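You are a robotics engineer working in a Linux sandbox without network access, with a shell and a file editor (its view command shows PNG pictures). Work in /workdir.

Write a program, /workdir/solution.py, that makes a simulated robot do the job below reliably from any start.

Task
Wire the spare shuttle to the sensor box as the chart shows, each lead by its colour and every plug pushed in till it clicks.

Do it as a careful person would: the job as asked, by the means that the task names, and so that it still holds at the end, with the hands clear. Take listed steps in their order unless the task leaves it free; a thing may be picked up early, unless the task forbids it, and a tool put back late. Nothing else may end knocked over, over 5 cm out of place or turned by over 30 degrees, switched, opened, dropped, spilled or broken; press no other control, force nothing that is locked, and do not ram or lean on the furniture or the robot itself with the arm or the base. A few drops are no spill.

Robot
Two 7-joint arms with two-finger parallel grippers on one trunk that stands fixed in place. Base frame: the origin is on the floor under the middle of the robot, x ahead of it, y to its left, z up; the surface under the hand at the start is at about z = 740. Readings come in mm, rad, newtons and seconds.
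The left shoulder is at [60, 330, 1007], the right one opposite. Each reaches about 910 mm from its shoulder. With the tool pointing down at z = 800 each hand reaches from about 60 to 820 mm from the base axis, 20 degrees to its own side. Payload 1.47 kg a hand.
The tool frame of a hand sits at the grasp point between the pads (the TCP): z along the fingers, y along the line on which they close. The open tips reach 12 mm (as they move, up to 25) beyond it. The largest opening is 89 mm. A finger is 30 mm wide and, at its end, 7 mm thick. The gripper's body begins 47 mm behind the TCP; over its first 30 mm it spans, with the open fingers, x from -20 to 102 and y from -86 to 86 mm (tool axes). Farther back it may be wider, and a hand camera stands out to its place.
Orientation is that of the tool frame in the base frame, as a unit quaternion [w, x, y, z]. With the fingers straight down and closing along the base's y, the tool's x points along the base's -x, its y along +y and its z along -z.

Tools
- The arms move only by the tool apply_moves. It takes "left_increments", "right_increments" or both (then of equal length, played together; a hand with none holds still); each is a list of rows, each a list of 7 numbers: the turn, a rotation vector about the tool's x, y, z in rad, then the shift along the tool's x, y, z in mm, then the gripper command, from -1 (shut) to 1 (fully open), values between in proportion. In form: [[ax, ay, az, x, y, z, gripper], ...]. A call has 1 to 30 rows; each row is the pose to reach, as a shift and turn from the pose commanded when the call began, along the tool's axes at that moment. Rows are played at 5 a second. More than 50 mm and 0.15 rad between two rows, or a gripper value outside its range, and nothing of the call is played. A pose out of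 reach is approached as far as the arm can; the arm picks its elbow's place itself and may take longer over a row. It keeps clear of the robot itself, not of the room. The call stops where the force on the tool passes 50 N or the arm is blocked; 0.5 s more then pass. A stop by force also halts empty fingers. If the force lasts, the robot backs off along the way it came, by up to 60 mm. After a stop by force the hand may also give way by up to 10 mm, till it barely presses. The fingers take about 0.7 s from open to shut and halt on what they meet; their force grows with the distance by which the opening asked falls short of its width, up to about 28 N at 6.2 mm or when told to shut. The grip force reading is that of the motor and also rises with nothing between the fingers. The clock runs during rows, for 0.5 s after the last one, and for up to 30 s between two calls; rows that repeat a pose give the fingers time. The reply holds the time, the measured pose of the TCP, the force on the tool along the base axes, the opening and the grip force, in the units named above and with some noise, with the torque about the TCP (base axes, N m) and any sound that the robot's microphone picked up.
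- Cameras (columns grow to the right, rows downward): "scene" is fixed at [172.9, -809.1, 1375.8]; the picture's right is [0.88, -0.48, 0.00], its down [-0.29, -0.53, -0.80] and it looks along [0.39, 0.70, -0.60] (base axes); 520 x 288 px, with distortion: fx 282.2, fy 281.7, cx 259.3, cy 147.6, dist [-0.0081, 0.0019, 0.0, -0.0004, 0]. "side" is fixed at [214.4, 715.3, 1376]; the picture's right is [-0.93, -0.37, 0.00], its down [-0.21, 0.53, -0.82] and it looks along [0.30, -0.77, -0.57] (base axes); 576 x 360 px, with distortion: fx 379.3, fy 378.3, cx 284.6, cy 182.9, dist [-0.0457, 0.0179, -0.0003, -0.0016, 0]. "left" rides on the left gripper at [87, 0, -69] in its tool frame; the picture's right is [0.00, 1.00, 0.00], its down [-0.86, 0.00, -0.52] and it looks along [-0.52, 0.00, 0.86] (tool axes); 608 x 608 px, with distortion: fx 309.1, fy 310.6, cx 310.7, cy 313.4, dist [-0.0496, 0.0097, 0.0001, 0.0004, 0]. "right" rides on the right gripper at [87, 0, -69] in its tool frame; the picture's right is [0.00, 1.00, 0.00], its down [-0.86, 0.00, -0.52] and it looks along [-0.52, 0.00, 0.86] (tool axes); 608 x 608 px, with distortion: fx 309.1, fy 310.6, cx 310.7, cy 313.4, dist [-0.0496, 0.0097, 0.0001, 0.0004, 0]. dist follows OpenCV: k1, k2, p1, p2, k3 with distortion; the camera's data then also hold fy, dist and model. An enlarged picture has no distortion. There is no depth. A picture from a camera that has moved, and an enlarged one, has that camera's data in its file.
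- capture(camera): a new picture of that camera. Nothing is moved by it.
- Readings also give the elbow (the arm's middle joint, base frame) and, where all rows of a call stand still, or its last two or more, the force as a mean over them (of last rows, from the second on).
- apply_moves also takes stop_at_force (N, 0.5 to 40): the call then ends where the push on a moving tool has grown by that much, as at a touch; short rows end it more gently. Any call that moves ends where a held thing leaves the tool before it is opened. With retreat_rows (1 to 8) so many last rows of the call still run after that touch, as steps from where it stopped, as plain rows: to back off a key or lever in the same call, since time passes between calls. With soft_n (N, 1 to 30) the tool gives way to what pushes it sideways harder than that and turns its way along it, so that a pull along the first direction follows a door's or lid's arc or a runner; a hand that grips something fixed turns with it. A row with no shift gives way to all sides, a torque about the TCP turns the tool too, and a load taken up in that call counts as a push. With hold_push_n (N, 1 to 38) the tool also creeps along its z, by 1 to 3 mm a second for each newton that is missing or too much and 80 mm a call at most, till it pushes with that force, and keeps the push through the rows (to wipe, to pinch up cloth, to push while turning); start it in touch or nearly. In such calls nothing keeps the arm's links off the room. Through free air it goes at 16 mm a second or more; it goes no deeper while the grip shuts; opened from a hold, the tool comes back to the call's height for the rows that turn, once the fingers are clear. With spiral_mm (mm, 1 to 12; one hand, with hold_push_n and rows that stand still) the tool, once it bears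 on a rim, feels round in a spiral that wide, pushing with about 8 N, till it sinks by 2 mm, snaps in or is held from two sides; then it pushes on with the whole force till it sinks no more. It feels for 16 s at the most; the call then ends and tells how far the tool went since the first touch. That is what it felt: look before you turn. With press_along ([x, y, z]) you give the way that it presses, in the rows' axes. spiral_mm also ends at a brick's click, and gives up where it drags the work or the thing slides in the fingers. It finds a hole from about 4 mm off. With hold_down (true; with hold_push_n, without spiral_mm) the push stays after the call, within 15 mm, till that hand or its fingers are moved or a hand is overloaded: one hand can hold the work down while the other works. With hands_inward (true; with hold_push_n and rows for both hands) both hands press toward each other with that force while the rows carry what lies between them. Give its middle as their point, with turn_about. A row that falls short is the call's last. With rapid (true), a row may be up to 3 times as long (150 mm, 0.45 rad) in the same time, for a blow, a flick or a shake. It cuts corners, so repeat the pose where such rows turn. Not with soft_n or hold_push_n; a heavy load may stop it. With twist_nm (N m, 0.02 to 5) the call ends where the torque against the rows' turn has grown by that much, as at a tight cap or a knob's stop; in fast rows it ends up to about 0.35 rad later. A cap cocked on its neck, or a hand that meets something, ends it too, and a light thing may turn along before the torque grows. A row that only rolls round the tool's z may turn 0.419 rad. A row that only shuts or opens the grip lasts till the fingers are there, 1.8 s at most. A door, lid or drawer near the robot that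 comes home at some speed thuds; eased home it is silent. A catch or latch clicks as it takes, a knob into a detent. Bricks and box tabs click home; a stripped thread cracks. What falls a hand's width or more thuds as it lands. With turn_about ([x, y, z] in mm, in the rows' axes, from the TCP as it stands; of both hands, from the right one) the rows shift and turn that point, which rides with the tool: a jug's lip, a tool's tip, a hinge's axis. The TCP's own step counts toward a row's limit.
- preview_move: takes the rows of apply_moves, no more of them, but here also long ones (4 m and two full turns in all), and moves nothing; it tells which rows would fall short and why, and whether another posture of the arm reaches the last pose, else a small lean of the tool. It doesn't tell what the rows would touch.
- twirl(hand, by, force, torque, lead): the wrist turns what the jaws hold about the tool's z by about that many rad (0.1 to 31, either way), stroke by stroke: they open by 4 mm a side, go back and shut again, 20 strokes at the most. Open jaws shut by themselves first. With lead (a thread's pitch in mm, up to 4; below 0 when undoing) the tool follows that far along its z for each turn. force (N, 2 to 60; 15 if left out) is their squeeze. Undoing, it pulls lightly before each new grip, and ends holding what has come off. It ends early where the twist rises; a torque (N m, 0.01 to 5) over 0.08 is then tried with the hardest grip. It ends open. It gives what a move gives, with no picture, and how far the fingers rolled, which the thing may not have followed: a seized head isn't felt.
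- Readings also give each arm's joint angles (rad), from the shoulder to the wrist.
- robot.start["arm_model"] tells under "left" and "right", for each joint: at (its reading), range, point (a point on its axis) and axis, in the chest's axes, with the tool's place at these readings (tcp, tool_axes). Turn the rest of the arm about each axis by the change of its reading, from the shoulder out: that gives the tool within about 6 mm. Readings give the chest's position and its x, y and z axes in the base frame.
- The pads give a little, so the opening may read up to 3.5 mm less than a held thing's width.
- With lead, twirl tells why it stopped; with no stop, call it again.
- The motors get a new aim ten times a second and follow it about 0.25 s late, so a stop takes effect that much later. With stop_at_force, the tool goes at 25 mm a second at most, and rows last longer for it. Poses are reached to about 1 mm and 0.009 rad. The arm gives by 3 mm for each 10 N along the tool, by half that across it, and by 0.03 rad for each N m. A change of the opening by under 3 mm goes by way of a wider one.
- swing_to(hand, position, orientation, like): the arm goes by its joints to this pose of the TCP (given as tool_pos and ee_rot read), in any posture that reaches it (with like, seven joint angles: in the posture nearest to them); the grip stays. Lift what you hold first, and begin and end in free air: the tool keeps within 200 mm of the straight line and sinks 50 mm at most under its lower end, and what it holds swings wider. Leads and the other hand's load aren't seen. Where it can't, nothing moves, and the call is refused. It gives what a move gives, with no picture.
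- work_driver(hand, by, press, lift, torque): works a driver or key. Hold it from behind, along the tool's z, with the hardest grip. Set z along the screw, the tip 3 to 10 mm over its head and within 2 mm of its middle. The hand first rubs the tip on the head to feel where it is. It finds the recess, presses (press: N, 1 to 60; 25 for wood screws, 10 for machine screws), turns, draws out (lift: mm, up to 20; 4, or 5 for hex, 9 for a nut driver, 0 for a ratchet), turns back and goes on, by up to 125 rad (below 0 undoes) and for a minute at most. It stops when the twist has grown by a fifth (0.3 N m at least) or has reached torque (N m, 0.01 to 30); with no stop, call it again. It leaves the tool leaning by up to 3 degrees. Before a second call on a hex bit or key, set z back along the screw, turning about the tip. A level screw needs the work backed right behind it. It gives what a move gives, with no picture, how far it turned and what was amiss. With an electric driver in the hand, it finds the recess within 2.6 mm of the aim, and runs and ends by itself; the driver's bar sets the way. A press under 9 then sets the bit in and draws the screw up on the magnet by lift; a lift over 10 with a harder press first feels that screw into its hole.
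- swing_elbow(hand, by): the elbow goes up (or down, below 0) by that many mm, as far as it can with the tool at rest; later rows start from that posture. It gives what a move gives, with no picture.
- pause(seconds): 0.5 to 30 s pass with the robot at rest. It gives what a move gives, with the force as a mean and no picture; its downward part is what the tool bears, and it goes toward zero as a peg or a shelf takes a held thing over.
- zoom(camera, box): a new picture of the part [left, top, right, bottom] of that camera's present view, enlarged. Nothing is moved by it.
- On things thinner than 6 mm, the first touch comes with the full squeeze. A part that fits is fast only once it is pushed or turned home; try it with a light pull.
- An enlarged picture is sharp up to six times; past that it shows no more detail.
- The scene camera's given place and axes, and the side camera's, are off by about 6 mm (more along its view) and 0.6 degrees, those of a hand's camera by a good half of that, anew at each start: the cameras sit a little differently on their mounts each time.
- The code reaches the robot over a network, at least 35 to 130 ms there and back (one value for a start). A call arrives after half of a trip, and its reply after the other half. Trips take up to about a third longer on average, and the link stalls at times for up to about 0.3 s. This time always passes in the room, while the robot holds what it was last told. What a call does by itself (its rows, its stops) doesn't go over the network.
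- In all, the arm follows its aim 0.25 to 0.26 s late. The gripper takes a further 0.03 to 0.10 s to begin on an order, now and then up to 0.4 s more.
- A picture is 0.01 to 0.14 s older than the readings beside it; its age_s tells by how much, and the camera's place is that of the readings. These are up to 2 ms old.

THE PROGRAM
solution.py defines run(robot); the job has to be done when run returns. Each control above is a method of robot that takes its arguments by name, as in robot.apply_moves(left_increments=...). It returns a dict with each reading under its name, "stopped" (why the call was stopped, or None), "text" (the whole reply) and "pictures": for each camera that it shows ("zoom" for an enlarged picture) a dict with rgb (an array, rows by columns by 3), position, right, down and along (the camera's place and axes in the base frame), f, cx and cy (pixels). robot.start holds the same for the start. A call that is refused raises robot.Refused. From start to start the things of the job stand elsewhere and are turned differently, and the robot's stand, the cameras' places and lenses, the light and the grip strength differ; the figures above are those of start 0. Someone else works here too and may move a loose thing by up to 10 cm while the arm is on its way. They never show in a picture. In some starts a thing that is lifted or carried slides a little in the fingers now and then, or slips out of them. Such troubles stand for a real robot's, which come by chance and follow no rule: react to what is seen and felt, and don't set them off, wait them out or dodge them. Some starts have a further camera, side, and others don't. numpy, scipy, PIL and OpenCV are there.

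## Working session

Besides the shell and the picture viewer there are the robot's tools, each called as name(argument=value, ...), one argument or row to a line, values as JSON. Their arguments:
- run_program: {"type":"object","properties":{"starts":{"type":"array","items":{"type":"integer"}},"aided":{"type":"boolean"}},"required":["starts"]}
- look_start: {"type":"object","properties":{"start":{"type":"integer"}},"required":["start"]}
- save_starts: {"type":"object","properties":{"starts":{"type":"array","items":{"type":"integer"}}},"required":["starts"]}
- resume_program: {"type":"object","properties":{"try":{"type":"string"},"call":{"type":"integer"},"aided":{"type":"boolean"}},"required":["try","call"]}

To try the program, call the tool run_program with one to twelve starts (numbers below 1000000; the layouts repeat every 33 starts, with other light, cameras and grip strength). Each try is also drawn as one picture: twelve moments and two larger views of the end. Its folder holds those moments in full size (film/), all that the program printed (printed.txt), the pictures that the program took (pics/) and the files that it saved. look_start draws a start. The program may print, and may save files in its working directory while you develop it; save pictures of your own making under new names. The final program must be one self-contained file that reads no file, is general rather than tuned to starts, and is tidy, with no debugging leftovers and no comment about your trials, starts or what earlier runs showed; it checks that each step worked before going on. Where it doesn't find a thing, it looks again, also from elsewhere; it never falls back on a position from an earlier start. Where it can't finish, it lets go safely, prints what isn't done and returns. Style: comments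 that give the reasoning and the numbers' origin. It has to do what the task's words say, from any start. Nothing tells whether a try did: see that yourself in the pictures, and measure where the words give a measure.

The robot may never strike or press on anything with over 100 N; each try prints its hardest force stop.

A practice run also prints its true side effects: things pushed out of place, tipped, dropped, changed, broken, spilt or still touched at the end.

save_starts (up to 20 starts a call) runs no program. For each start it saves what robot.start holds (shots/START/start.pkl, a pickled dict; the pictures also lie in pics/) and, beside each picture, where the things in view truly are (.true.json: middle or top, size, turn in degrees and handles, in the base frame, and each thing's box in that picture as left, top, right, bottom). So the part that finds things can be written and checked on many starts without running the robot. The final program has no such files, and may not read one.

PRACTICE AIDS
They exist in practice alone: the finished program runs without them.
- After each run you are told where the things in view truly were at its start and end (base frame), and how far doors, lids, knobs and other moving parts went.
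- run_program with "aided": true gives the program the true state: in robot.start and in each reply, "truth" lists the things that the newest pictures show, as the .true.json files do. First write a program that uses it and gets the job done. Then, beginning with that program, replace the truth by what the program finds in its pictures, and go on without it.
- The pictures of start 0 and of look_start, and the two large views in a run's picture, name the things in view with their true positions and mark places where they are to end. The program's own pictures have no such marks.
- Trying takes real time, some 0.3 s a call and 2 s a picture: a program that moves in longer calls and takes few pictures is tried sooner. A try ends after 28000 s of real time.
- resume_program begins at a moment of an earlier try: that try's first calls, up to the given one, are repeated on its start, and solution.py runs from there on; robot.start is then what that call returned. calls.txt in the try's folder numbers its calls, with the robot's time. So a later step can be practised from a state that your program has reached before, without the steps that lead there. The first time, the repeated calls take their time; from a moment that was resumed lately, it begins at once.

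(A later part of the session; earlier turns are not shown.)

```bash
cd /workdir && cat src/a_geom.py
```

```text
"""Wire the spare shuttle to the sensor box as the chart shows.

The hands' cameras first find the row of sockets, whose rings also serve to correct the cameras' mounts, and read
the chart. Then, until every socket is filled, the table is surveyed from above and one thing is done: a plug is
picked up and pushed in till it clicks or, if the fingers can't get at it, it is pulled into the open by its cable.

Lengths are in mm, angles in rad, forces in N. A yaw is a heading on the table, 0 along the base's x.
"""
import itertools
from dataclasses import dataclass
from functools import partial

import cv2
import numpy as np
from PIL import Image, ImageDraw, ImageFont
from scipy import ndimage
from scipy.optimize import least_squares, linear_sum_assignment
from scipy.spatial.transform import Rotation

UP = np.array([0.0, 0.0, 1.0])
SIDES = {"left": 1, "right": -1}

# The robot, from its description. Outlines are (back, front, inner, outer) from the TCP, the camera being behind.
TABLE_Z = 740.0
CAMERA_AT = np.array([87.0, 0.0, -69.0])
CAMERA_AXES = np.array([[0, 1, 0], [-0.8557, 0, -0.5175], [-0.5175, 0, 0.8557]]).T
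HAND_BODY, HAND_CAMERA = (-27, 27, 0, 62), (-102, -27, 0, 30)  # at a pick both are lower than the box's top
TOUCH_Z = TABLE_Z + 25  # nearly shut, the fingers reach 25 mm beyond the TCP
LEAST_ROOM = 0.1  # to any joint's limit
ELBOWS = ((0.7, 1.1), (0.0, -0.45))  # leaning out frees the wrist from its lower limit, leaning in from its upper

# The bench's make, measured in calibrated pictures; where it stands is found anew each time.
SOCKET_Z = TABLE_Z + 40
FIXTURES = {  # each socket's place along the row, to the left of port 3
    "box": {"1": 80, "2": 40, "3": 0, "4": -40, "5": -80},
    "valve": {"VALVE OUT": 300, "VALVE BACK": 200},
    "shuttle": {"HOME SENSOR": -195, "PART SENSOR": -275, "END SENSOR": -355},
}
ALONG_ROW = {name: left for fixture in FIXTURES.values() for name, left in fixture.items()}
FIXTURE_SPANS = [(-125, 125), (160, 345), (-415, -145)]  # their ends along the row; the box is 85 mm tall
TABLE_DEPTH = 340.0  # from the sockets to the table's near edge

# The leads' make, measured likewise. From the tip: the pin, a bright collar, 22 mm of coloured body, a boot.
PIN_DEPTH, COLLAR_END, PLUG_RADIUS = 11.5, 20.0, 7.5
PLUG_Z = TABLE_Z + 7.7
CABLE_LENGTH = 450.0
ALOFT = 150.0  # so far from its socket a wired cable is still off the table
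HUES = {  # hue and its tolerance in degrees, saturation
    "yellow": (50, 16, 0.76), "orange": (14, 20, 0.74), "green": (137, 40, 0.54), "blue": (221, 35, 0.63)}
COLOURS = (*HUES, "black")

# Least likeness (0..1) to the patterns of a plug and of a socket's ring; a clear sight of either gives over 0.85.
PLUG_MATCH, RING_MATCH = 0.5, 0.72
SPECK = 10.0  # mm2 of stray colour that mean nothing; a cable across a plug covers 70

# Handling. The 30 mm wide fingers hold the plug's body and leave its collar just free.
GRIP_BEHIND, TIP_AHEAD = 4.0, 33.5  # the TCP behind the body's middle as it is seen, the tip ahead of the TCP
PICK_OPENING = 24.0  # 4.5 mm of play on either side, and it still fits between plugs 40 mm apart
CARRY_Z = 832.0  # the finger tips pass 20 mm above seated plugs
LOOK_Z = 900.0
WIDE_BERTH, NARROW_BERTH = 24.0, 16.0  # from the grip's middle: clear of a finger, or just beyond its inner edge
GENTLE = 4.5  # a pull of 11 N unseats a plug, and a stop comes a quarter of a second late


class Trouble(Exception):
    """A step did not work; the text says what was seen or felt."""


def heading(yaw):
    return np.array([np.cos(yaw), np.sin(yaw), 0.0])


def leftward(yaw):
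    return np.array([-np.sin(yaw), np.cos(yaw), 0.0])


def wrap(angle):
    return (angle + np.pi) % (2 * np.pi) - np.pi


def level(place, z):
    return np.array([place[0], place[1], z])


def ramp(value, zero, one):
    return np.clip((value - zero) / (one - zero), 0, 1)


def lattice(*ranges):
    """All combinations of some lists of numbers, one to a row."""
    return np.stack(np.meshgrid(*ranges, indexing="ij"), -1).reshape(-1, len(ranges))


def rectangle(back, front, inner, outer, cell=1.5):
    """Points (ahead, to the left) that fill a strip on either side of an axis."""
    def span(a, b):
        return np.linspace(a, b, int(np.ceil((b - a) / cell)) + 1)
    return lattice(span(back, front), np.unique(np.r_[span(inner, outer), -span(inner, outer)]))


def placed(points, place, yaw):
    """Points (ahead, to the left) as x, y in the room, for one pose or for arrays of them."""
    cos, sin = np.cos(yaw)[..., None], np.sin(yaw)[..., None]
    ahead, left = points.T
    return np.asarray(place)[..., None, :2] + np.stack([cos * ahead - sin * left, sin * ahead + cos * left], -1)


# ---------------------------------------------------------------- the arms and their cameras

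def tool_axes(yaw=0.0, pitch=0.0, roll=0.0):
    """Fingers down and the camera behind them; a pitch swings the fingers forward."""
    return Rotation.from_euler("ZYX", [yaw, -pitch, roll]).as_matrix() @ np.diag([-1.0, 1.0, -1.0])


@dataclass
class Stance:
    """How an arm takes its poses. `turn` is added to every yaw: a whole turn winds the wrist the other way,
    and a half turn reverses the hand, so that its camera is ahead."""
    turn: float = 0.0
    elbows: tuple = ELBOWS[0]

    @property
    def reversed(self):
        return bool(np.cos(self.turn) < 0)


STANCES = [Stance(half_turns * np.pi, elbows) for half_turns in (0, 1, -1, 2, -2, 3, -3) for elbows in ELBOWS]


@dataclass
class Pose:
    """A place for the TCP and how the hand is turned. Yaws aren't wrapped: their difference is the turn made."""
    place: np.ndarray
    yaw: float
    pitch: float = 0.0
    roll: float = 0.0

    def axes(self, stance):
        return tool_axes(self.yaw + stance.turn, self.pitch, self.roll)


class View:
    """A picture with its camera; `mount` corrects the camera's place (turn, then shift, camera axes)."""

    def __init__(self, picture, mount=None):
        self.rgb = picture["rgb"]
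        self.given = (np.array(picture["position"], float),
                      np.array([picture["right"], picture["down"], picture["along"]], float).T)
        self.focal = np.array([picture["f"], picture.get("fy", picture["f"])])
        self.centre = np.array([picture["cx"], picture["cy"]])
        self.dist = np.array(picture.get("dist", np.zeros(5)), float)
        self.set_mount(np.zeros(6) if mount is None else mount)

    def set_mount(self, mount):
        place, axes = self.given
        self.place = place + axes @ mount[3:]
        self.axes = axes @ Rotation.from_rotvec(mount[:3]).as_matrix()

    def project(self, points):
        q = (points - self.place) @ self.axes
        depth = np.maximum(q[..., 2], 1.0)
        x, y = np.clip(q[..., 0] / depth, -2, 2), np.clip(q[..., 1] / depth, -2, 2)
        k1, k2, p1, p2, _ = self.dist
        r2 = x * x + y * y
        radial = 1 + k1 * r2 + k2 * r2 * r2
        u = x * radial + 2 * p1 * x * y + p2 * (r2 + 2 * x * x)
        v = y * radial + p1 * (r2 + 2 * y * y) + 2 * p2 * x * y
        return np.stack([u, v], -1) * self.focal + self.centre

    def clear_part(self):
        """1 in the part of a hand's plain picture that its own open fingers leave free."""
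        part = np.zeros(self.rgb.shape[:2], np.float32)
        part[1:350, 1:-1] = 1
        part[350:500, 215:400] = 1
        return part

    def sample(self, points, image=None):
        """The image at a 2-d grid of points in the room; black outside the picture."""
        uv = self.project(points).astype(np.float32)
        return cv2.remap(self.rgb if image is None else image, uv[..., 0], uv[..., 1], cv2.INTER_LINEAR)


class Kinematics:
    """One arm's joints, from the robot's own model, to choose postures before moving."""

    def __init__(self, start, side):
        model = start["arm_model"][side]
        chest, origin = np.array(start["chest axes"]).T, np.array(start["chest position"])
        self.sign = SIDES[side]
        self.zero, self.range = np.array(model["at"]), np.array(model["range"])
        self.points = np.array(model["point"]) @ chest.T + origin
        self.axes = np.array(model["axis"]) @ chest.T
        self.tcp, self.tool = chest @ model["tcp"] + origin, chest @ np.array(model["tool_axes"]).T

    def forward(self, q):
        turns = Rotation.from_rotvec(self.axes * (q - self.zero)[:, None]).as_matrix()
        rot, shift, points, axes = np.eye(3), np.zeros(3), [], []
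        for turn, point, axis in zip(turns, self.points, self.axes):
            points.append(rot @ point + shift)
            axes.append(rot @ axis)
            shift = shift + rot @ (point - turn @ point)
            rot = rot @ turn
        return rot @ self.tcp + shift, rot @ self.tool, np.array(points), np.array(axes)

    def swivel(self, elbow, wrist):
        """How far the elbow leans outward, about the line from the shoulder to the wrist."""
        line = wrist - self.points[0]
        line = line / np.linalg.norm(line, axis=-1, keepdims=True)
        up = UP - line * line[..., 2:]
        out = self.sign * np.cross(up, line)
        arm = elbow - self.points[0]
        return np.arctan2((arm * out).sum(-1), (arm * up).sum(-1))

    def inverse(self, place, axes, swivel, wrist):
        """Joint angles for a pose with the elbow up and leaning so far out, the last near `wrist`; or None."""
        q = np.array([-self.sign * self.azimuth(place) - swivel, 0.7, 1.2 * swivel, 1.8, -swivel, 1.0, wrist])
        for _ in range(30):
            tcp, tool, points, joints = self.forward(q)
            lean = self.swivel(points[3], points[4])
            error = np.r_[(place - tcp) / 300, Rotation.from_matrix(axes @ tool.T).as_rotvec(), swivel - lean]
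            if np.abs(error).max() < 2e-3:
                return q
            order = np.arange(7)[:, None]
            elbows = points[3] + 1e-4 * np.cross(joints, points[3] - points) * (order < 3)
            wrists = points[4] + 1e-4 * np.cross(joints, points[4] - points) * (order < 4)
            jacobian = np.vstack([np.cross(joints, tcp - points).T / 300, joints.T,
                                  (self.swivel(elbows, wrists) - lean) / 1e-4])
            step = jacobian.T @ np.linalg.solve(jacobian @ jacobian.T + 1e-4 * np.eye(7), error)
            q = q + step * min(1.0, 0.4 / np.abs(step).max())
        return None

    def azimuth(self, place):
        dx, dy = place[:2] - self.points[0][:2]
        return np.arctan2(dy, dx)

    def posture(self, pose, stance):
        """The best joint angles for a pose and their room to the limits; (None, -1) if there are none."""
        best = (None, -1.0)
        for swivel in stance.elbows:
            # The wrist is at the end of its single turn when the hand heads straight away from the shoulder.
            wrist = -np.pi + self.sign * (pose.yaw + stance.turn - self.azimuth(pose.place)) + 0.6 * swivel
            q = self.inverse(pose.place, pose.axes(stance), swivel, wrist) if abs(wrist) < np.pi + 0.5 else None
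            if q is not None:
                room = min((q - self.range[:, 0]).min(), (self.range[:, 1] - q).min(), (q[3] - 0.7) / 2)
                best = max(best, (q, room), key=lambda option: option[1])
            if best[1] > 0.25:
                break
        return best

    def room(self, poses, stance):
        """The least room to the limits at any of some poses, up to an ample 0.3 rad."""
        room = 0.3
        for pose in poses:
            if room > LEAST_ROOM:
                room = min(room, self.posture(pose, stance)[1])
        return room


class Arm:
    """Moves one hand in the base frame and keeps its newest readings."""

    def __init__(self, robot, side):
        self.robot, self.side, self.sign = robot, side, SIDES[side]
        self.kinematics = Kinematics(robot.start, side)
        self.mount = np.zeros(6)
        self.opening, self.pops = 89.0, 0
        self.parking = Pose(np.array([380.0, self.sign * 430, 1050]), self.sign * 0.5)
        self.read(robot.start)
        self.aim_axes, self.yaw, self.stance = self.axes, 0.0, Stance()

    def read(self, reply):
        key = self.side + "_"
        w, x, y, z = reply[key + "ee_rot"]
        self.place = np.array(reply[key + "tool_pos"], float)
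        self.axes = Rotation.from_quat([x, y, z, w]).as_matrix()
        self.width = reply[key + "gripper_width"]
        self.wrist = reply[key + "joint angles"][6]
        self.stopped, self.heard = reply.get("stopped"), reply.get("heard") or ""
        self.pops += self.heard.count("pop")
        self.reply = reply  # DEV

    def play(self, poses, rest=0, **options):
        """Play (shift, axes) pairs as rows, the shifts being in base axes; then `rest` still rows."""
        grip = float(np.clip(self.opening / 44.5 - 1, -1, 1))
        rows = [[*map(float, Rotation.from_matrix(self.aim_axes.T @ axes).as_rotvec()),
                 *map(float, self.aim_axes.T @ shift), grip] for shift, axes in poses]
        rows += rows[-1:] * rest
        self.read(self.robot.apply_moves(**{self.side + "_increments": rows}, **options))
        # Rows count from the commanded pose; after a turn that fell short only the measured one is known.
        short = Rotation.from_matrix(poses[-1][1].T @ self.axes).magnitude() > 0.02
        self.aim_axes = self.axes if short else poses[-1][1]
        self.yaw += wrap(np.arctan2(-self.aim_axes[0, 1], self.aim_axes[1, 1]) - self.stance.turn - self.yaw)

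    def path(self, places, yaw, step):
        """Poses along straight lines through places; the turn to `yaw` is spread over the longest leg."""
        corners = np.array([self.place, *places], float) - self.place
        lengths = np.linalg.norm(np.diff(corners, axis=0), axis=1)
        turn = 0.0 if yaw is None else yaw - self.yaw
        poses = []
        for leg, length in enumerate(lengths):
            turning = leg == lengths.argmax()
            # At 0.1 rad a row, no call turns by half a turn or more.
            count = int(np.ceil(max(length / step, turning * abs(turn) / 0.1, 1)))
            for t in np.arange(1, count + 1) / count:
                share = t if turning else float(leg > lengths.argmax())
                axes = self.aim_axes if yaw is None else tool_axes(self.yaw + share * turn + self.stance.turn)
                poses.append((corners[leg] + t * (corners[leg + 1] - corners[leg]), axes))
        return poses

    def move(self, *places, yaw=None, opening=None, step=40.0, rest=1, **options):
        """Go through some places; returns why the move was stopped, or None."""
        if opening is not None:
            self.opening = opening
        poses = self.path(places or [self.place], yaw, step)
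        while True:
            now, poses = poses[:30 - rest], poses[30 - rest:]
            self.play(now, 0 if poses else rest, **options)
            if self.stopped or not poses:
                return self.stopped
            poses = [(shift - now[-1][0], axes) for shift, axes in poses]

    def swing(self, pose, stance):
        """Go to a pose by the joints; False if the arm can't."""
        joints, room = self.kinematics.posture(pose, stance)
        if room < 0.02:
            return False
        x, y, z, w = map(float, Rotation.from_matrix(pose.axes(stance)).as_quat())
        try:
            self.read(self.robot.swing_to(hand=self.side, position=[*map(float, pose.place)],
                                          orientation=[w, x, y, z], like=[*map(float, joints)]))
        except self.robot.Refused:
            return False
        self.aim_axes, self.yaw, self.stance = pose.axes(stance), pose.yaw, stance
        if self.stopped:
            self.aim_axes = self.axes
            raise Trouble(f"the {self.side} arm was stopped on its way: {self.stopped}")
        return True

    def travel(self, pose, stance=None):
        """Go through free air to a pose; if no stance is given, in the first that has the camera behind."""
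        stance = stance or next((option for option in STANCES if not option.reversed
                                 and self.kinematics.room([pose], option) > LEAST_ROOM), Stance())
        joints, room = self.kinematics.posture(pose, stance)
        if room < 0.02:
            raise Trouble(f"the {self.side} arm can't reach {np.round(pose.place)}")
        # Winding the wrist round sweeps the hand's camera in a wide circle: that is done high up.
        if abs(joints[6] - self.wrist) > 2.5 and min(pose.place[2], self.place[2]) < 950:
            self.rise()
            self.swing(Pose(level(pose.place, max(pose.place[2], 1000)), pose.yaw, pose.pitch, pose.roll), stance)
        if not self.swing(pose, stance):
            self.rise()
            self.swing(self.parking, Stance())
            if not self.swing(pose, stance):
                raise Trouble(f"the {self.side} arm finds no way to {np.round(pose.place)}")

    def rise(self):
        if self.place[2] < 990:
            self.move(level(self.place, 1000))

    def park(self):
        if np.linalg.norm(self.place - self.parking.place) > 5:
            self.travel(self.parking, Stance())

    def look(self, box=None):
        """A picture from the hand's camera, or an enlarged one of a part of its view."""
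        reply = self.robot.zoom(camera=self.side, box=box) if box else self.robot.capture(camera=self.side)
        self.pops += (reply.get("heard") or "").count("pop")
        return View(reply["pictures"]["zoom" if box else self.side], self.mount)


def viewpoint(target, distance, yaw, pitch, roll=0.0):
    """The pose in which the hand's camera sees a point a little above its picture's middle, clear of the fingers."""
    axes = tool_axes(yaw, pitch, roll)
    sight = axes @ CAMERA_AXES @ np.array([0.0, -0.2, 0.98])
    return Pose(target - distance * sight - axes @ CAMERA_AT, yaw, pitch, roll)
```

```bash
cd /workdir && cat src/d_plan.py
```

```text
# ---------------------------------------------------------------- what to do next

@dataclass
class Scene:
    """What a survey shows: the loose plugs, and the colour in each socket that is filled."""
    plugs: list
    filled: dict

    def loose(self, colour):
        return [plug for plug in self.plugs if plug.colour == colour]

    def anchor(self, colour):
        """The socket that holds one end of a lead, if any does."""
        return next((name for name, other in self.filled.items() if other == colour), None)


class Surroundings:
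    """What is in the way of the fingers near one lead, on one map.

    The fingers are 30 mm wide and, when open for a plug, stand from 12 to 19 mm on either side of it.
    Things that are `tall` (plugs, cables off the table) have to be `berth` mm off, or they could get caught."""

    def __init__(self, table, scene, plug, berth):
        self.table, self.bench, self.berth = table, table.bench, berth
        self.own, self.foreign = table.layers[plug.colour], table.foreign(plug.colour)
        self.tall, self.wired = np.zeros_like(self.own), np.zeros_like(self.own)
        for name, colour in scene.filled.items():
            socket = self.bench.socket(name)[:2]
            if colour != plug.colour:
                aloft = np.linalg.norm(table.points - socket, axis=-1) < ALOFT
                self.tall = np.maximum(self.tall, table.layers[colour] * aloft)
                self.wired = np.maximum(self.wired, table.layers[colour])
            self.block(socket, self.bench.yaw, [(0, 11), (-45, 11), (-65, 3), (-65, -3), (-45, -11), (0, -11)])
        for other in scene.plugs:
            if other is not plug:
                self.block(other.place, other.yaw, [(30, 3), (20, 6), (-11, 6), (-11, -6), (20, -6), (30, -3)])

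    def block(self, place, yaw, outline):
        corners = placed(np.array(outline, float), place, yaw) - self.table.low
        cv2.fillConvexPoly(self.tall, np.round(corners[:, ::-1]).astype(np.int32), 1.0)

    def area(self, layer, place, yaw, *strips):
        """Square millimetres of a layer within strips (back, front, inner, outer) about some poses."""
        return sum(self.table.at(layer, placed(rectangle(back, front, inner, outer), place, yaw)).mean(-1)
                   * (front - back) * 2 * (outer - inner) for back, front, inner, outer in strips)

    def on_plug(self, place, yaw):
        """How much hinders a grip on a plug with its body here. A cable across its tail would be carried along."""
        return (self.area(self.foreign, place, yaw, (-45, -20, 0, 2), (-20, 18, 0, 7), (18, 29, 0, 3))
                + self.area(self.tall, place, yaw, (-20, 21, 0, self.berth), (21, 38, 0, 7))
                + 100 * ~self.bench.admits(HAND_BODY, place, yaw))

    def beside_plug(self, place, yaw):
        """How much cable lies where the finger tips come down."""
        return self.area(np.maximum(self.own, self.foreign), place, yaw, (-19, 14, 10.5, 20))

    def on_cable(self, place, yaw):
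        """How much hinders a grip on the cable here."""
        unseen = self.area(1 - self.own, place, yaw, (-12, 12, 0, 1))
        return (np.maximum(unseen - 15, 0) + self.area(self.foreign, place, yaw, (-18, 18, 0, self.berth - 6))
                + self.area(self.own, place, yaw, (-18, 18, 8, self.berth - 4))
                + self.area(self.tall, place, yaw, (-20, 24, 0, self.berth))
                + 100 * ~self.bench.admits(HAND_BODY, place, yaw))


def gap(points, line):
    """The distance from each of some points to the nearest of a line's."""
    return np.linalg.norm(points[..., None, :] - line, axis=-1).min(-1, initial=np.inf)


def nearness(line, plug, far, near):
    """1 if a line of points comes within `near` of a plug's middle line, 0 if it stays `far` away."""
    return float(ramp(gap(plug.points(rectangle(-18, 26, 0, 0, cell=4)), line).min(), far, near))


def cover(bench, socket, partner, plug):
    """How badly the half of a wired lead that hangs from `socket` would cover a loose plug (0..1).

    A wired lead lies in half an ellipse that reaches 210 mm from the sockets."""
    angle = np.linspace(0, np.pi / 2, 30)
    before = np.r_[0, 10, 20, 30 + 180 * np.sin(angle)]
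    left = ALONG_ROW[socket] + (ALONG_ROW[partner] - ALONG_ROW[socket]) / 2 * np.r_[0, 0, 0, 1 - np.cos(angle)]
    line = bench.point(before[:, None], left[:, None])[:, :2]
    return max(nearness(line[before < ALOFT], plug, 50, 25), 0.7 * nearness(line, plug, 35, 12))


def lies_on(upper, lower):
    """Whether the lead of one plug lies on that of another: where they meet, the lower one's colour breaks off."""
    def breaks(plug):
        line = np.vstack([plug.points(rectangle(-12, 11, 0, 0, cell=4))[::-1], plug.cable[:, :2]])
        line, table = ndimage.zoom(line, (3, 1), order=1), plug.table
        return line[(table.at(table.layers[plug.colour], line) < 0.4) & (table.at(table.seen, line) > 0.9)]

    hidden = breaks(lower)
    hidden = hidden[gap(hidden, upper.line()) < 5]
    # Black also fades where it passes over a bright colour; then that one breaks off as well.
    return bool(((gap(hidden, breaks(upper)) > 6) | (upper.colour == "black")).any())


def overhang(plugs, bench):
    """How far a loose lead's loop hangs over the table's edge (0..1)."""
    if len(plugs) < 2 or min(bench.before(plug.cable[-1]) for plug in plugs) < TABLE_DEPTH - 25:
        return 0.0
    return ramp(CABLE_LENGTH - 4 * sum(len(plug.cable) for plug in plugs), 100, 170)


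def lead_order(scene, bench, wiring):
    """The colours that are left, in the order in which their leads get least in each other's way."""
    loose = {colour: scene.loose(colour) for colour in COLOURS if scene.loose(colour)}

    def harm(first, later):
        ends = wiring[first]
        covering = sum(cover(bench, socket, partner, plug) for socket, partner in (ends, ends[::-1])
                       for plug in loose[later] if socket not in scene.filled)
        pairs = list(itertools.product(loose[first], loose[later]))
        crowding = max(0.3 * nearness(other.line(), plug, 24, 18) + nearness(other.line(), plug, 8, 5)
                       for plug, other in pairs)
        dragging = 0.8 * any(lies_on(other, plug) for plug, other in pairs)
        # The free plug of a hanging loop tends to roll off, so it had better find no wired cables to roll under.
        rolling = 0.3 * overhang(loose[later], bench)
        return covering + crowding + dragging + rolling + 0.1 * bool(scene.anchor(later))

    harms = {pair: harm(*pair) for pair in itertools.permutations(loose, 2)}
    DEBUG("harms", {a[:3] + ">" + b[:3]: round(float(v), 1) for (a, b), v in harms.items() if v > 0.15})
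    return min(itertools.permutations(loose), key=lambda order: sum(map(harms.get, itertools.combinations(order, 2))))


def end_order(scene, bench, colour, ends, berth):
    """The loose plugs of a lead, each with its socket, the one to put in first ahead."""
    plugs = scene.loose(colour)
    sockets = sorted((name for name in ends if name not in scene.filled), key=ALONG_ROW.get)
    if len(plugs) == 1:
        return [(plugs[0], min(sockets, key=lambda name: abs(ALONG_ROW[name] - bench.along(plugs[0].place))))]
    # The right end goes to the right socket, so that the cable gets no curl. The way it bends tells which that is.
    plugs.sort(key=lambda plug: bench.along(plug.place) + 100 * (plug.cable[:64][-1, 2] - plug.cable[0, 2]))

    def drawback(k):
        plug, other = plugs[k], plugs[1 - k]
        spread = (ALONG_ROW[sockets[k]] - bench.along(other.place)) * (2 * k - 1)
        hindered = Surroundings(plug.table, scene, plug, berth).on_plug(plug.place, plug.yaw) > SPECK
        # The other end stays easiest to pick if the two are left about as far apart as the cable likes to lie.
        return (abs(spread - 200) / 200 + 1.5 * (spread < 70) + 0.5 * hindered
                + cover(bench, sockets[k], sockets[1 - k], other))

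    return [(plugs[k], sockets[k]) for k in sorted((0, 1), key=drawback)]


def unwound_yaws(scene, bench, plug, name):
    """A plug's yaw, counted so that turning it to the bench's undoes a curl in its cable; then the shortest way."""
    shortest = bench.yaw + wrap(plug.yaw - bench.yaw)
    anchor = scene.anchor(plug.colour)
    if not anchor or len(plug.cable) < 70 or np.linalg.norm(plug.cable[-1, :2] - bench.socket(anchor)[:2]) > 90:
        return [shortest]
    # From one socket to the other a plain arch turns by half a turn.
    turning = plug.cable[0, 2] - plug.cable[-1, 2] + wrap(plug.cable[-1, 2] - bench.yaw - np.pi)
    excess = turning + np.pi * np.sign(ALONG_ROW[name] - ALONG_ROW[anchor])
    curls = round((bench.yaw + excess - shortest) / (2 * np.pi))
    return [shortest + 2 * np.pi * curls, shortest] if curls else [shortest]


def pulls(scene, plug, around, k):
    """Ways to pull a plug into the open by point k of its cable, the best first; the plug trails the hand.

    Each is (cost, where the hand goes, the yaw it turns to, where the plug's body ends up)."""
    bench, grip, grip_yaw = around.bench, plug.cable[k, :2], plug.cable[k, 2]
    length = 20 + 4 * k
    distances, turns = lattice(length + np.arange(40, 200, 15), np.radians(np.arange(-90, 91, 10))).T
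    yaws = grip_yaw + wrap(np.arctan2(*(plug.place - grip)[::-1]) + turns - grip_yaw)
    ways = np.c_[np.cos(yaws), np.sin(yaws)]
    goals = plug.place - distances[:, None] * ways
    bodies = goals + length * ways
    share = np.linspace(0.2, 1, 9)[:, None]
    route, route_yaws = grip + share[..., None] * (goals - grip), grip_yaw + share * (yaws - grip_yaw)

    # The plug should end up free even if it lands a centimetre off, or at least farther from the sockets.
    margin = np.array([[0, 0], [12, 0], [-12, 0], [0, 10], [0, -10]])
    hindered = np.tanh(around.on_plug(placed(margin, bodies, yaws), np.tile(yaws[:, None], len(margin))) / 30).mean(1)
    costs = hindered * (2 + ramp(bench.before(bodies), 220, 40))
    costs += 0.3 * np.tanh(around.area(around.foreign, bodies, yaws, (-19, 14, 10.5, 20)) / 30)
    # On its way the hand must not meet anything, nor drag a wired cable that lies on top of this one.
    for layer, weight in ((around.tall, 3), (around.wired, 2)):
        costs += weight * np.tanh(around.area(layer, route, route_yaws, (-16, 16, 0, 12)).max(0) / 30)
    costs += 9 * ~bench.admits(HAND_BODY, route, route_yaws).all(0)
    # Bringing the two legs of the lead together would curl it.
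    far_leg = plug.cable[k + 45:, :2]
    closest = np.minimum(gap(route, far_leg).min(0), gap(bodies, far_leg))
    costs += 2 * ramp(closest, np.clip(gap(np.array([grip, plug.place]), far_leg).min(), 20, 110), 0)
    # The lead stays on the table, and slack towards an end that is plugged in.
    costs += np.maximum(bench.before(goals) - (TABLE_DEPTH - 45), 0) / 40
    costs += np.maximum(bench.before(bodies) - (TABLE_DEPTH - 90), 0) / 40
    if scene.anchor(plug.colour):
        tether = bench.point(40, ALONG_ROW[scene.anchor(plug.colour)])[:2]
        costs += np.maximum(np.linalg.norm(goals - tether, axis=1) + length + 40 - CABLE_LENGTH, 0) / 10
    costs += np.linalg.norm(goals - grip, axis=1) / 300 + 0.25 * np.abs(yaws - grip_yaw)
    costs += 0.15 * np.abs(wrap(yaws - bench.yaw))
    return [(costs[n], goals[n], yaws[n], bodies[n]) for n in np.argsort(costs)]
```

```bash
cd /workdir && cat src/e_job.py
```

```text
# ---------------------------------------------------------------- the job

class Job:
    def __init__(self, robot):
        self.robot = robot
        self.arms = {side: Arm(robot, side) for side in SIDES}
        self.bench, self.wiring, self.colour_of = None, {}, {}
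        self.clicked, self.doubtful = set(), set()
        self.setbacks = {"plug": [], "cable": []}  # places where a grip has failed since the last click
        self.berth = WIDE_BERTH

    def alone(self, arm):
        for other in self.arms.values():
            if other is not arm:
                other.park()
        return arm

    def nearer_arm(self, pose):
        return self.arms["left" if pose.place[1] > 0 else "right"]

    # ---- looking

    def find_bench(self):
        """Find the row of sockets roughly from two high views, then exactly from six near ones of each hand."""
        for x, y, pitch in ((430, 220, 0.45), (360, 260, 0.4), (520, 200, 0.5)):
            for arm in self.arms.values():
                arm.travel(Pose(np.array([x, arm.sign * y, 1020.0]), 0, pitch))
                arm.move(opening=89, rest=2)
            views = [(side, arm.look()) for side, arm in self.arms.items()]
            evidence, bench = find_row([view for _, view in views])
            DEBUG("row", evidence, bench.middle, bench.yaw)
            if evidence < 3:
                continue
            # Turning the camera about all three axes tells its mount's errors from the bench's place.
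            for (side, arm), left in zip(self.arms.items(), (110, -170)):
                self.alone(arm)
                for distance, yaw, pitch, roll in ((280, 0.45, 0.55, 0), (280, -0.45, 0.55, 0), (250, 0, 0.65, 0.35),
                                                   (250, 0, 0.65, -0.35), (250, 0, 0.8, 0), (240, 0, 0.25, 0)):
                    pose = viewpoint(bench.point(left=left), distance, bench.yaw + yaw, pitch, roll)
                    if arm.kinematics.room([pose], Stance()) > LEAST_ROOM:
                        views += [(side, view) for view in self.look_from(arm, pose)]
                arm.park()
            for reach in (14, 3):
                mounts, bench, trusted = adjust(views, bench, reach)
            DEBUG("bench", len(views), bench.middle, bench.yaw, trusted)
            if trusted:
                for side, arm in self.arms.items():
                    arm.mount = mounts[side]
                self.bench = bench
                return
        raise Trouble("the row of sockets was not found")

    def find_chart(self):
        """The chart stands behind the box, its middle about 160 mm above the table."""
        for left, distance in ((0, 470), (120, 440), (-120, 440), (0, 520)):
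            pose = viewpoint(self.bench.point(-170, left, TABLE_Z + 160), distance, self.bench.yaw, 1.0)
            arm = self.alone(self.nearer_arm(pose))
            for view in self.look_from(arm, pose):
                wiring = read_chart(view.rgb) or read_chart(arm.look([110, 40, 510, 440]).rgb)
                if wiring:
                    print("chart:", ", ".join(f"{colour} {port} - {name}" for colour, (port, name) in wiring.items()))
                    self.wiring = wiring
                    self.colour_of = {name: colour for colour, ends in wiring.items() for name in ends}
                    return
        raise Trouble("the chart could not be read")

    @staticmethod
    def look_from(arm, pose, stance=None):
        """The view from a pose, taken at rest, in a list; that is empty if the arm can't get there."""
        try:
            arm.travel(pose, stance)
        except Trouble as trouble:
            print(trouble)
            return []
        arm.move(opening=89, rest=2)
        return [arm.look()]

    def overview(self, before, shift):
        """Three maps from 390 mm above the table, which together show it along the whole bench."""
        left, right, middle = (Pose(self.bench.point(before, along + shift, TABLE_Z + 320), self.bench.yaw)
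                               for along in (310, -345, -20))
        # The hand that has just worked is the lower one, and gets out of the other's way first.
        stops = sorted(zip(self.arms.values(), (left, right)), key=lambda stop: stop[0].place[2])
        views = [view for arm, pose in (*stops, (self.nearer_arm(middle), middle)) for view in self.look_from(arm, pose)]
        return [TableMap(view, self.bench, view.place + 70 * self.bench.inward, (220, 330)) for view in views]

    def survey(self):
        """See which sockets are filled and find all other plugs, from up to three sets of places."""
        tables, sightings, filled, plugs = [], [], None, []
        for before, shift in ((150, 0), (230, 130), (230, -130)):
            maps = self.overview(before, shift)
            if not maps:
                continue
            tables += maps
            if filled is None:
                filled = self.check_sockets(maps)
            sightings += [plug for table in maps for colour in COLOURS for plug in table.plugs(colour)]
            plugs = [truest(plug, sightings) for colour, ends in self.wiring.items()
                     for plug in distinct([plug for plug in sightings if plug.colour == colour])[:len({*ends} - {*filled})]]
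            if len(plugs) + len(filled) == len(ALONG_ROW) and all(plug.score > 0.6 for plug in plugs):
                break
        if not tables:
            raise Trouble("no hand can get above the table")
        scene = Scene(plugs, filled)
        for name, colour in filled.items():
            if not scene.loose(colour) and not {*self.wiring[colour]} <= {*filled}:
                plugs.append(max((table.end_of_cable(colour, name) for table in tables), key=lambda plug: len(plug.cable)))
        DEBUG_SCENE(scene, tables[:3])
        return scene

    def check_sockets(self, tables):
        """{socket: colour} for the plugs that have clicked in and are still there."""
        pops = sum(arm.pops for arm in self.arms.values())
        lost = set()
        for name in self.clicked:
            socket, inward = self.bench.socket(name), self.bench.inward
            table = min(tables, key=lambda table: table.sideways(socket))
            skin = plug_skin(table.view, socket + PIN_DEPTH * inward, inward, np.arange(24, 40, 0.5)) / table.white
            ring_shows = find_ring(table.view, socket, self.bench.yaw, 3)[1] > 0.6
            colour_lacks = colour_share(skin, self.colour_of[name]) < 0.5
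            DEBUG_IF(ring_shows or colour_lacks, "NOTE socket", name, ring_shows, colour_lacks, pops)
            # A plug that comes out pops; without that, one sign alone may be a cable in the way.
            if (ring_shows and colour_lacks) or (pops and (ring_shows or colour_lacks)):
                lost.add(name)
        self.clicked -= lost
        if pops > len(lost):
            self.doubtful |= self.clicked
        for arm in self.arms.values():
            arm.pops = 0
        return {name: self.colour_of[name] for name in self.clicked}

    @staticmethod
    def looking_pose(grip, stance):
        """Where the camera is nearly straight above a grip, 220 mm from the table."""
        return Pose(level(grip.place + 52 * heading(grip.yaw + stance.turn), LOOK_Z), grip.yaw)

    def look_down(self, arm, stance, grip):
        for view in self.look_from(self.alone(arm), self.looking_pose(grip, stance), stance):
            return TableMap(view, self.bench, grip.place, (100, 100))
        raise Trouble(f"the {arm.side} hand can't get above {np.round(grip.place)}")

    # ---- choosing a hand

    def choose_hand(self, *poses):
        """The arm and stance that best look at the first of some poses and then get through them all, or None."""
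        options = []
        for arm, stance in itertools.product(self.arms.values(), STANCES):
            if all(self.bench.admits(HAND_CAMERA, pose.place, pose.yaw + stance.turn)
                   for pose in poses if pose.place[2] < SOCKET_Z):
                room = arm.kinematics.room([*poses, self.looking_pose(poses[0], stance)], stance)
                own_side = arm.sign * np.mean([pose.place[1] for pose in poses])
                merit = room + 2e-4 * own_side - 0.05 * ELBOWS.index(stance.elbows) - 0.15 * stance.reversed
                if room > LEAST_ROOM:
                    options.append((merit, arm, stance))
        return max(options, key=lambda option: option[0])[1:] if options else None

    def seat(self, name):
        """The hand's pose on a plug that is home."""
        return Pose(self.bench.point(TIP_AHEAD - PIN_DEPTH, ALONG_ROW[name], SOCKET_Z + 19), self.bench.yaw)

    # ---- handling

    def descend(self, arm, place, yaw, opening, lift):
        """Lower the open fingers astride a place until their tips are `lift` mm above the table.

        For a small lift they feel for the table. The legs get slower, and each is aimed anew."""
        arm.move(level(place, 870), level(place, 818), yaw=yaw, opening=opening)
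        for z, step in ((790, 5), (782, 4), (TOUCH_Z + (lift if lift > 3 else -4), 3)):
            if arm.stopped or arm.move(level(place, z), step=step, stop_at_force=5):
                break
        height = arm.place[2] - TOUCH_Z
        DEBUG("descend", height, arm.place[:2] - place, bool(arm.stopped))
        if height > max(lift, 4) + 2.5:
            raise Trouble(f"the fingers met something {height:.0f} mm above the table")
        if arm.stopped:
            arm.move(arm.place + min(lift, 1.5) * UP)

    @staticmethod
    def let_go(arm):
        """Open and draw the hand up. If a cable is looped round the fingers, it slides off once they are closer."""
        arm.move(opening=26, rest=2)
        if arm.move(level(arm.place, LOOK_Z + 20), step=5, stop_at_force=GENTLE):
            DEBUG("NOTE let_go stopped", arm.place)
            arm.move(arm.place - 8 * UP, opening=8, rest=3)
            arm.move(level(arm.place, LOOK_Z + 20), step=5, stop_at_force=2 * GENTLE)

    @staticmethod
    def held_tip(arm, colour, below, white):
        """The tip of the held plug in the tool's axes; trouble if the plug is gone or another lead is caught on it.

        `below` is how far under the TCP the plug lay, and `white` the table's shade in this camera."""
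        if not 13 < arm.width < 16.5:
            raise Trouble(f"the fingers are {arm.width:.0f} mm apart, not 15 as on a plug")
        way, row = (1, 377) if arm.stance.reversed else (-1, 427)
        view = arm.look([245, row - 65, 375, row + 65])
        forward, tip = way * arm.axes[:, 0], arm.place + arm.axes @ [way * TIP_AHEAD, 0, below]
        # Between the fingers there is about two thirds of the light.
        skin = plug_skin(view, tip, forward, np.arange(12, 42, 0.5)) / (0.67 * white)
        caught = [other for other in HUES if other != colour and colour_share(skin, other) > 0.07]
        shift, contrast = collar_shift(view, tip, forward)
        DEBUG_HELD(view, "held", arm.width, shift, contrast, caught, way)
        if caught:
            raise Trouble(f"the {caught[0]} lead is caught on the {colour} plug")
        if contrast < 0.3 or abs(shift) > 9:
            raise Trouble(f"the {colour} plug sits badly in the fingers")
        # The grip is true to about 2 mm along the plug. The rest of the shift is a plug that sits higher or lower,
        # as when it lay on a cable: it is nearer or farther along the line of sight.
        sight = tip + (shift - COLLAR_END) * forward + PLUG_RADIUS * UP - view.place
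        excess = shift - 2.3 * np.tanh(shift / 3)
        return arm.axes.T @ (tip + shift * forward - excess * sight / (sight @ forward) - arm.place)

    @staticmethod
    def carry(arm, goal, yaw, height=CARRY_Z):
        """Up, across and down with something in the hand. If that is held back, the hand gives way again."""
        start = arm.place
        stopped = arm.move(level(start, height), level(goal, height), goal, yaw=yaw, step=12, stop_at_force=GENTLE)
        DEBUG("carry", arm.place - goal, arm.width, bool(stopped), arm.heard)
        if stopped:
            back = start - arm.place
            arm.move(arm.place + back * 25 / max(np.linalg.norm(back), 25), step=5, stop_at_force=2 * GENTLE)
            raise Trouble("the lead was held back or left the fingers on its way")

    def push_home(self, arm, force):
        """Push towards the sockets; the catch takes at about 13 N. Returns whether it clicked."""
        arm.move(arm.place + 22 * self.bench.inward, step=1.5, rest=2, stop_at_force=force)
        return "snap" in arm.heard

    def insert(self, arm, name, find_tip):
        """Push the held plug straight into a socket or, if that fails, feel for the hole."""
        socket, inward = self.bench.socket(name), self.bench.inward

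        def offset():
            return arm.place + arm.axes @ tip - socket

        for search in (False, True):
            tip = find_tip()
            # The joints' play shifts the hand by up to 3 mm when it sets off in a new direction. Creeping up in
            # steps, each aimed anew from the readings, takes that up before the pin gets to the hole.
            for distance in (8, 5.5, 3.5, 2, 1.5):
                arm.move(socket - distance * inward - arm.axes @ tip, step=3, stop_at_force=6)
                if distance <= 2 and np.hypot(offset() @ self.bench.left, offset()[2]) < 0.6:
                    break
            if search:
                arm.play([(np.zeros(3), arm.aim_axes)], rest=5, hold_push_n=18, spiral_mm=5,
                         press_along=[float(np.sign(tip[0])), 0, 0])
            clicked = "snap" in arm.heard if search else self.push_home(arm, 20)
            DEBUG("push", search, offset(), arm.heard)
            # A pin that is half way in but a little askew takes more.
            if not clicked and offset() @ inward > PIN_DEPTH / 2:
                clicked = self.push_home(arm, 32)
                DEBUG("push hard", offset(), arm.heard)
            if clicked and offset() @ inward > PIN_DEPTH / 2:
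                return
            arm.move(arm.place - (offset() @ inward + 12) * inward, step=3, rest=2)
        raise Trouble(f"the plug did not click into {name}")

    def put_back(self, arm, place, yaw):
        """Lay the held plug down where it was taken from or, if the way there is barred, where the hand is."""
        try:
            self.carry(arm, place + 10 * UP, yaw)
        except Trouble as trouble:
            print(trouble)
        arm.move(level(arm.place, place[2]), step=4, stop_at_force=GENTLE)

    def setbacks_at(self, kind, place, distance):
        return sum(weight for other, weight in self.setbacks[kind] if np.linalg.norm(place[:2] - other[:2]) < distance)

    def plug_in(self, scene, plug, name):
        """Pick a plug up and push it into its socket; False, with nothing moved, if it can't be gripped there."""
        if not plug.score or self.setbacks_at("plug", plug.place, 12) >= 1:
            return False
        grips = (Pose(level(plug.place, TOUCH_Z), yaw) for yaw in unwound_yaws(scene, self.bench, plug, name))
        grip, hand = next(((grip, hand) for grip in grips if (hand := self.choose_hand(grip, self.seat(name)))), (0, 0))
        DEBUG("STEP", plug.colour, name, plug.place, np.degrees(grip.yaw if hand else plug.yaw), plug.score, hand and (hand[0].side, round(hand[1].turn / np.pi), hand[1].elbows[0]))
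        if not hand:
            return False
        # A plug that has rolled on or been moved gets a second chance at this place, a failed grip none.
        self.setbacks["plug"].append((plug.place, 0.5))
        arm, table = hand[0], self.look_down(*hand, grip)
        seen = [other for other in table.plugs(plug.colour) if np.linalg.norm(other.place - plug.place) < 12]
        if not seen:
            raise Trouble(f"the {plug.colour} plug is no longer where it was seen")
        body, yaw = seen[0].place, grip.yaw + wrap(seen[0].yaw - grip.yaw)
        around = Surroundings(table, scene, plug, self.berth)
        DEBUG("close", body, np.degrees(yaw), seen[0].score, around.on_plug(body, yaw), around.beside_plug(body, yaw))
        if around.on_plug(body, yaw) > SPECK or abs(yaw - grip.yaw) > 0.5:
            return False
        self.setbacks["plug"].append((plug.place, 0.5))
        # With a cable lying right beside the plug, the tips stay just above that cable.
        lift = 4.5 if around.beside_plug(body, yaw) > SPECK else 1.5
        self.descend(arm, body - GRIP_BEHIND * heading(yaw)[:2], yaw, PICK_OPENING, lift)
        arm.move(opening=0, rest=2)
        origin = arm.place
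        find_tip = partial(self.held_tip, arm, plug.colour, origin[2] - PLUG_Z, table.white)
        reach = tool_axes(self.bench.yaw + arm.stance.turn) @ find_tip()
        try:
            self.carry(arm, self.bench.socket(name) - 12 * self.bench.inward - reach, self.bench.yaw)
            self.insert(arm, name, find_tip)
        except Trouble:
            if arm.width > 3:
                self.put_back(arm, origin, yaw)
            raise
        self.clicked.add(name)
        self.doubtful.discard(name)
        self.let_go(arm)
        return True

    def plan_pull(self, scene, plug, name):
        """The best (point of the cable, grip there, goal, hand) for pulling a plug into the open, or None."""
        around = Surroundings(plug.table, scene, plug, self.berth)
        spots = plug.cable[:70]
        # The fingers need room, and the nearer they are to the plug, the surer it follows. Its boot ends at point 4.
        costs = 4 * ndimage.maximum_filter1d(np.tanh(around.on_cable(spots[:, :2], spots[:, 2]) / 30), 3)
        costs += np.arange(len(spots)) / 30
        chosen, plans = [], []
        for k in np.argsort(costs):
            if k >= 4 and all(abs(k - other) > 2 for other in chosen) and not self.setbacks_at("cable", spots[k], 15):
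                chosen.append(k)
        for k in chosen[:8]:
            grip = Pose(level(spots[k], TOUCH_Z), wrap(spots[k, 2]))
            for cost, place, yaw, body in pulls(scene, plug, around, k)[:24:2]:
                goal = Pose(level(place, TOUCH_Z + 6), grip.yaw + yaw - spots[k, 2])
                midway = Pose((grip.place + goal.place) / 2, (grip.yaw + goal.yaw) / 2)
                if plans and costs[k] + cost > min(plan[0] for plan in plans):
                    break
                hand = self.choose_hand(grip, midway, goal)
                if hand and self.choose_hand(Pose(level(body, TOUCH_Z), wrap(yaw)), self.seat(name)):
                    plans.append((costs[k] + cost, k, grip, goal, hand))
                    break
        DEBUG("plans", [(round(p[0], 2), int(p[1])) for p in plans])
        return min(plans, key=lambda plan: plan[0])[1:] if plans else None

    def pull_clear(self, scene, plug, name):
        """Pull a plug by its cable to where it can be gripped; False, with nothing moved, if there is no way."""
        for _ in range(3):
            plan = self.plan_pull(scene, plug, name)
            if not plan:
                break
            k, grip, goal, (arm, stance) = plan
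            DEBUG("pull", plug.colour, k, grip.place[:2], np.degrees(grip.yaw), goal.place[:2], np.degrees(goal.yaw), arm.side, round(stance.turn / np.pi))
            self.setbacks["cable"].append((grip.place, 1))
            table = self.look_down(arm, stance, grip)
            start = plug.cable[max(k - 6, 0)]
            run = table.trace(plug.colour, start[:2], start[2])[4:10]
            if not len(run):
                raise Trouble(f"the {plug.colour} cable is no longer where it was seen")
            hindrance = Surroundings(table, scene, plug, self.berth).on_cable(run[:, :2], run[:, 2])
            best = np.argmin(hindrance + 0.2 * gap(run[:, :2], grip.place[None, :2]))
            DEBUG("cable", run[best], hindrance)
            if hindrance[best] > 3 * SPECK:
                continue
            self.descend(arm, run[best, :2], grip.yaw + wrap(run[best, 2] - grip.yaw), 18, 0.7)
            arm.move(opening=0, rest=2)
            DEBUG("cable width", arm.width)
            if not 0.8 < arm.width < 11:
                raise Trouble(f"the fingers are {arm.width:.0f} mm apart, not on the {plug.colour} cable")
            self.carry(arm, goal.place, goal.yaw, TOUCH_Z + 17)  # the tips pass over a lying plug
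            self.let_go(arm)
            return True
        return False

    def press_again(self, name):
        """Grip a plug in its socket and push it, in case it was the one that popped."""
        seat = self.seat(name)
        hand = self.choose_hand(seat)
        if not hand:
            raise Trouble(f"no hand reaches {name}")
        arm, stance = hand
        self.alone(arm).travel(Pose(level(seat.place, LOOK_Z), seat.yaw), stance)
        arm.move(level(seat.place, CARRY_Z), opening=PICK_OPENING)
        if arm.move(seat.place, step=4, stop_at_force=GENTLE):
            raise Trouble(f"the fingers met something at {name}")
        arm.move(opening=0, rest=2)
        if arm.width < 8:
            self.clicked.discard(name)
            raise Trouble(f"there is no plug in {name}")
        self.push_home(arm, 20)
        DEBUG("NOTE pressed", name, arm.place - seat.place, arm.heard)
        self.let_go(arm)

    def step(self, scene):
        """Do the most promising thing; False if there is none."""
        for colour in lead_order(scene, self.bench, self.wiring):
            for plug, name in end_order(scene, self.bench, colour, self.wiring[colour], self.berth):
                if self.plug_in(scene, plug, name) or self.pull_clear(scene, plug, name):
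                    return True
        return False

    def wire(self):
        """Ten steps would do if nothing were in the way; it gives up after twelve in a row without a click."""
        most, fruitless = 0, 0
        while fruitless < 12:
            scene = self.survey()
            fruitless += 1
            if len(scene.filled) > most:
                most, fruitless = len(scene.filled), 0
                self.setbacks = {"plug": [], "cable": []}
            self.berth = WIDE_BERTH if fruitless < 4 else NARROW_BERTH
            try:
                if len(scene.filled) < len(ALONG_ROW):
                    if not self.step(scene):
                        self.setbacks = {"plug": [], "cable": []}
                        raise Trouble("no loose plug can be got at")
                elif not self.doubtful:
                    return
                while len(self.clicked) == len(ALONG_ROW) and self.doubtful:
                    self.press_again(self.doubtful.pop())
            except (Trouble, self.robot.Refused) as trouble:
                print(f"{trouble}; looking again")
                DEBUG("TROUBLE", trouble)
                self.hands_off()
        raise Trouble("nothing more could be done")

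    def hands_off(self):
        for arm in self.arms.values():
            if arm.opening < 80 and arm.place[2] < LOOK_Z:
                self.let_go(arm)


def run(robot):
    job = Job(robot)
    for task in ((job.find_bench, job.find_chart, job.wire), (job.hands_off,), *([arm.park] for arm in job.arms.values())):
        try:
            for part in task:
                part()
        except (Trouble, robot.Refused) as trouble:
            print(trouble)
    missing = [name for name in ALONG_ROW if name not in job.clicked]
    if missing:
        print("not done: no plug in " + ", ".join(missing))
    elif job.doubtful:
        print("not done: a plug may have come loose in " + ", ".join(sorted(job.doubtful)))
    else:
        print("all ten plugs are in")
```

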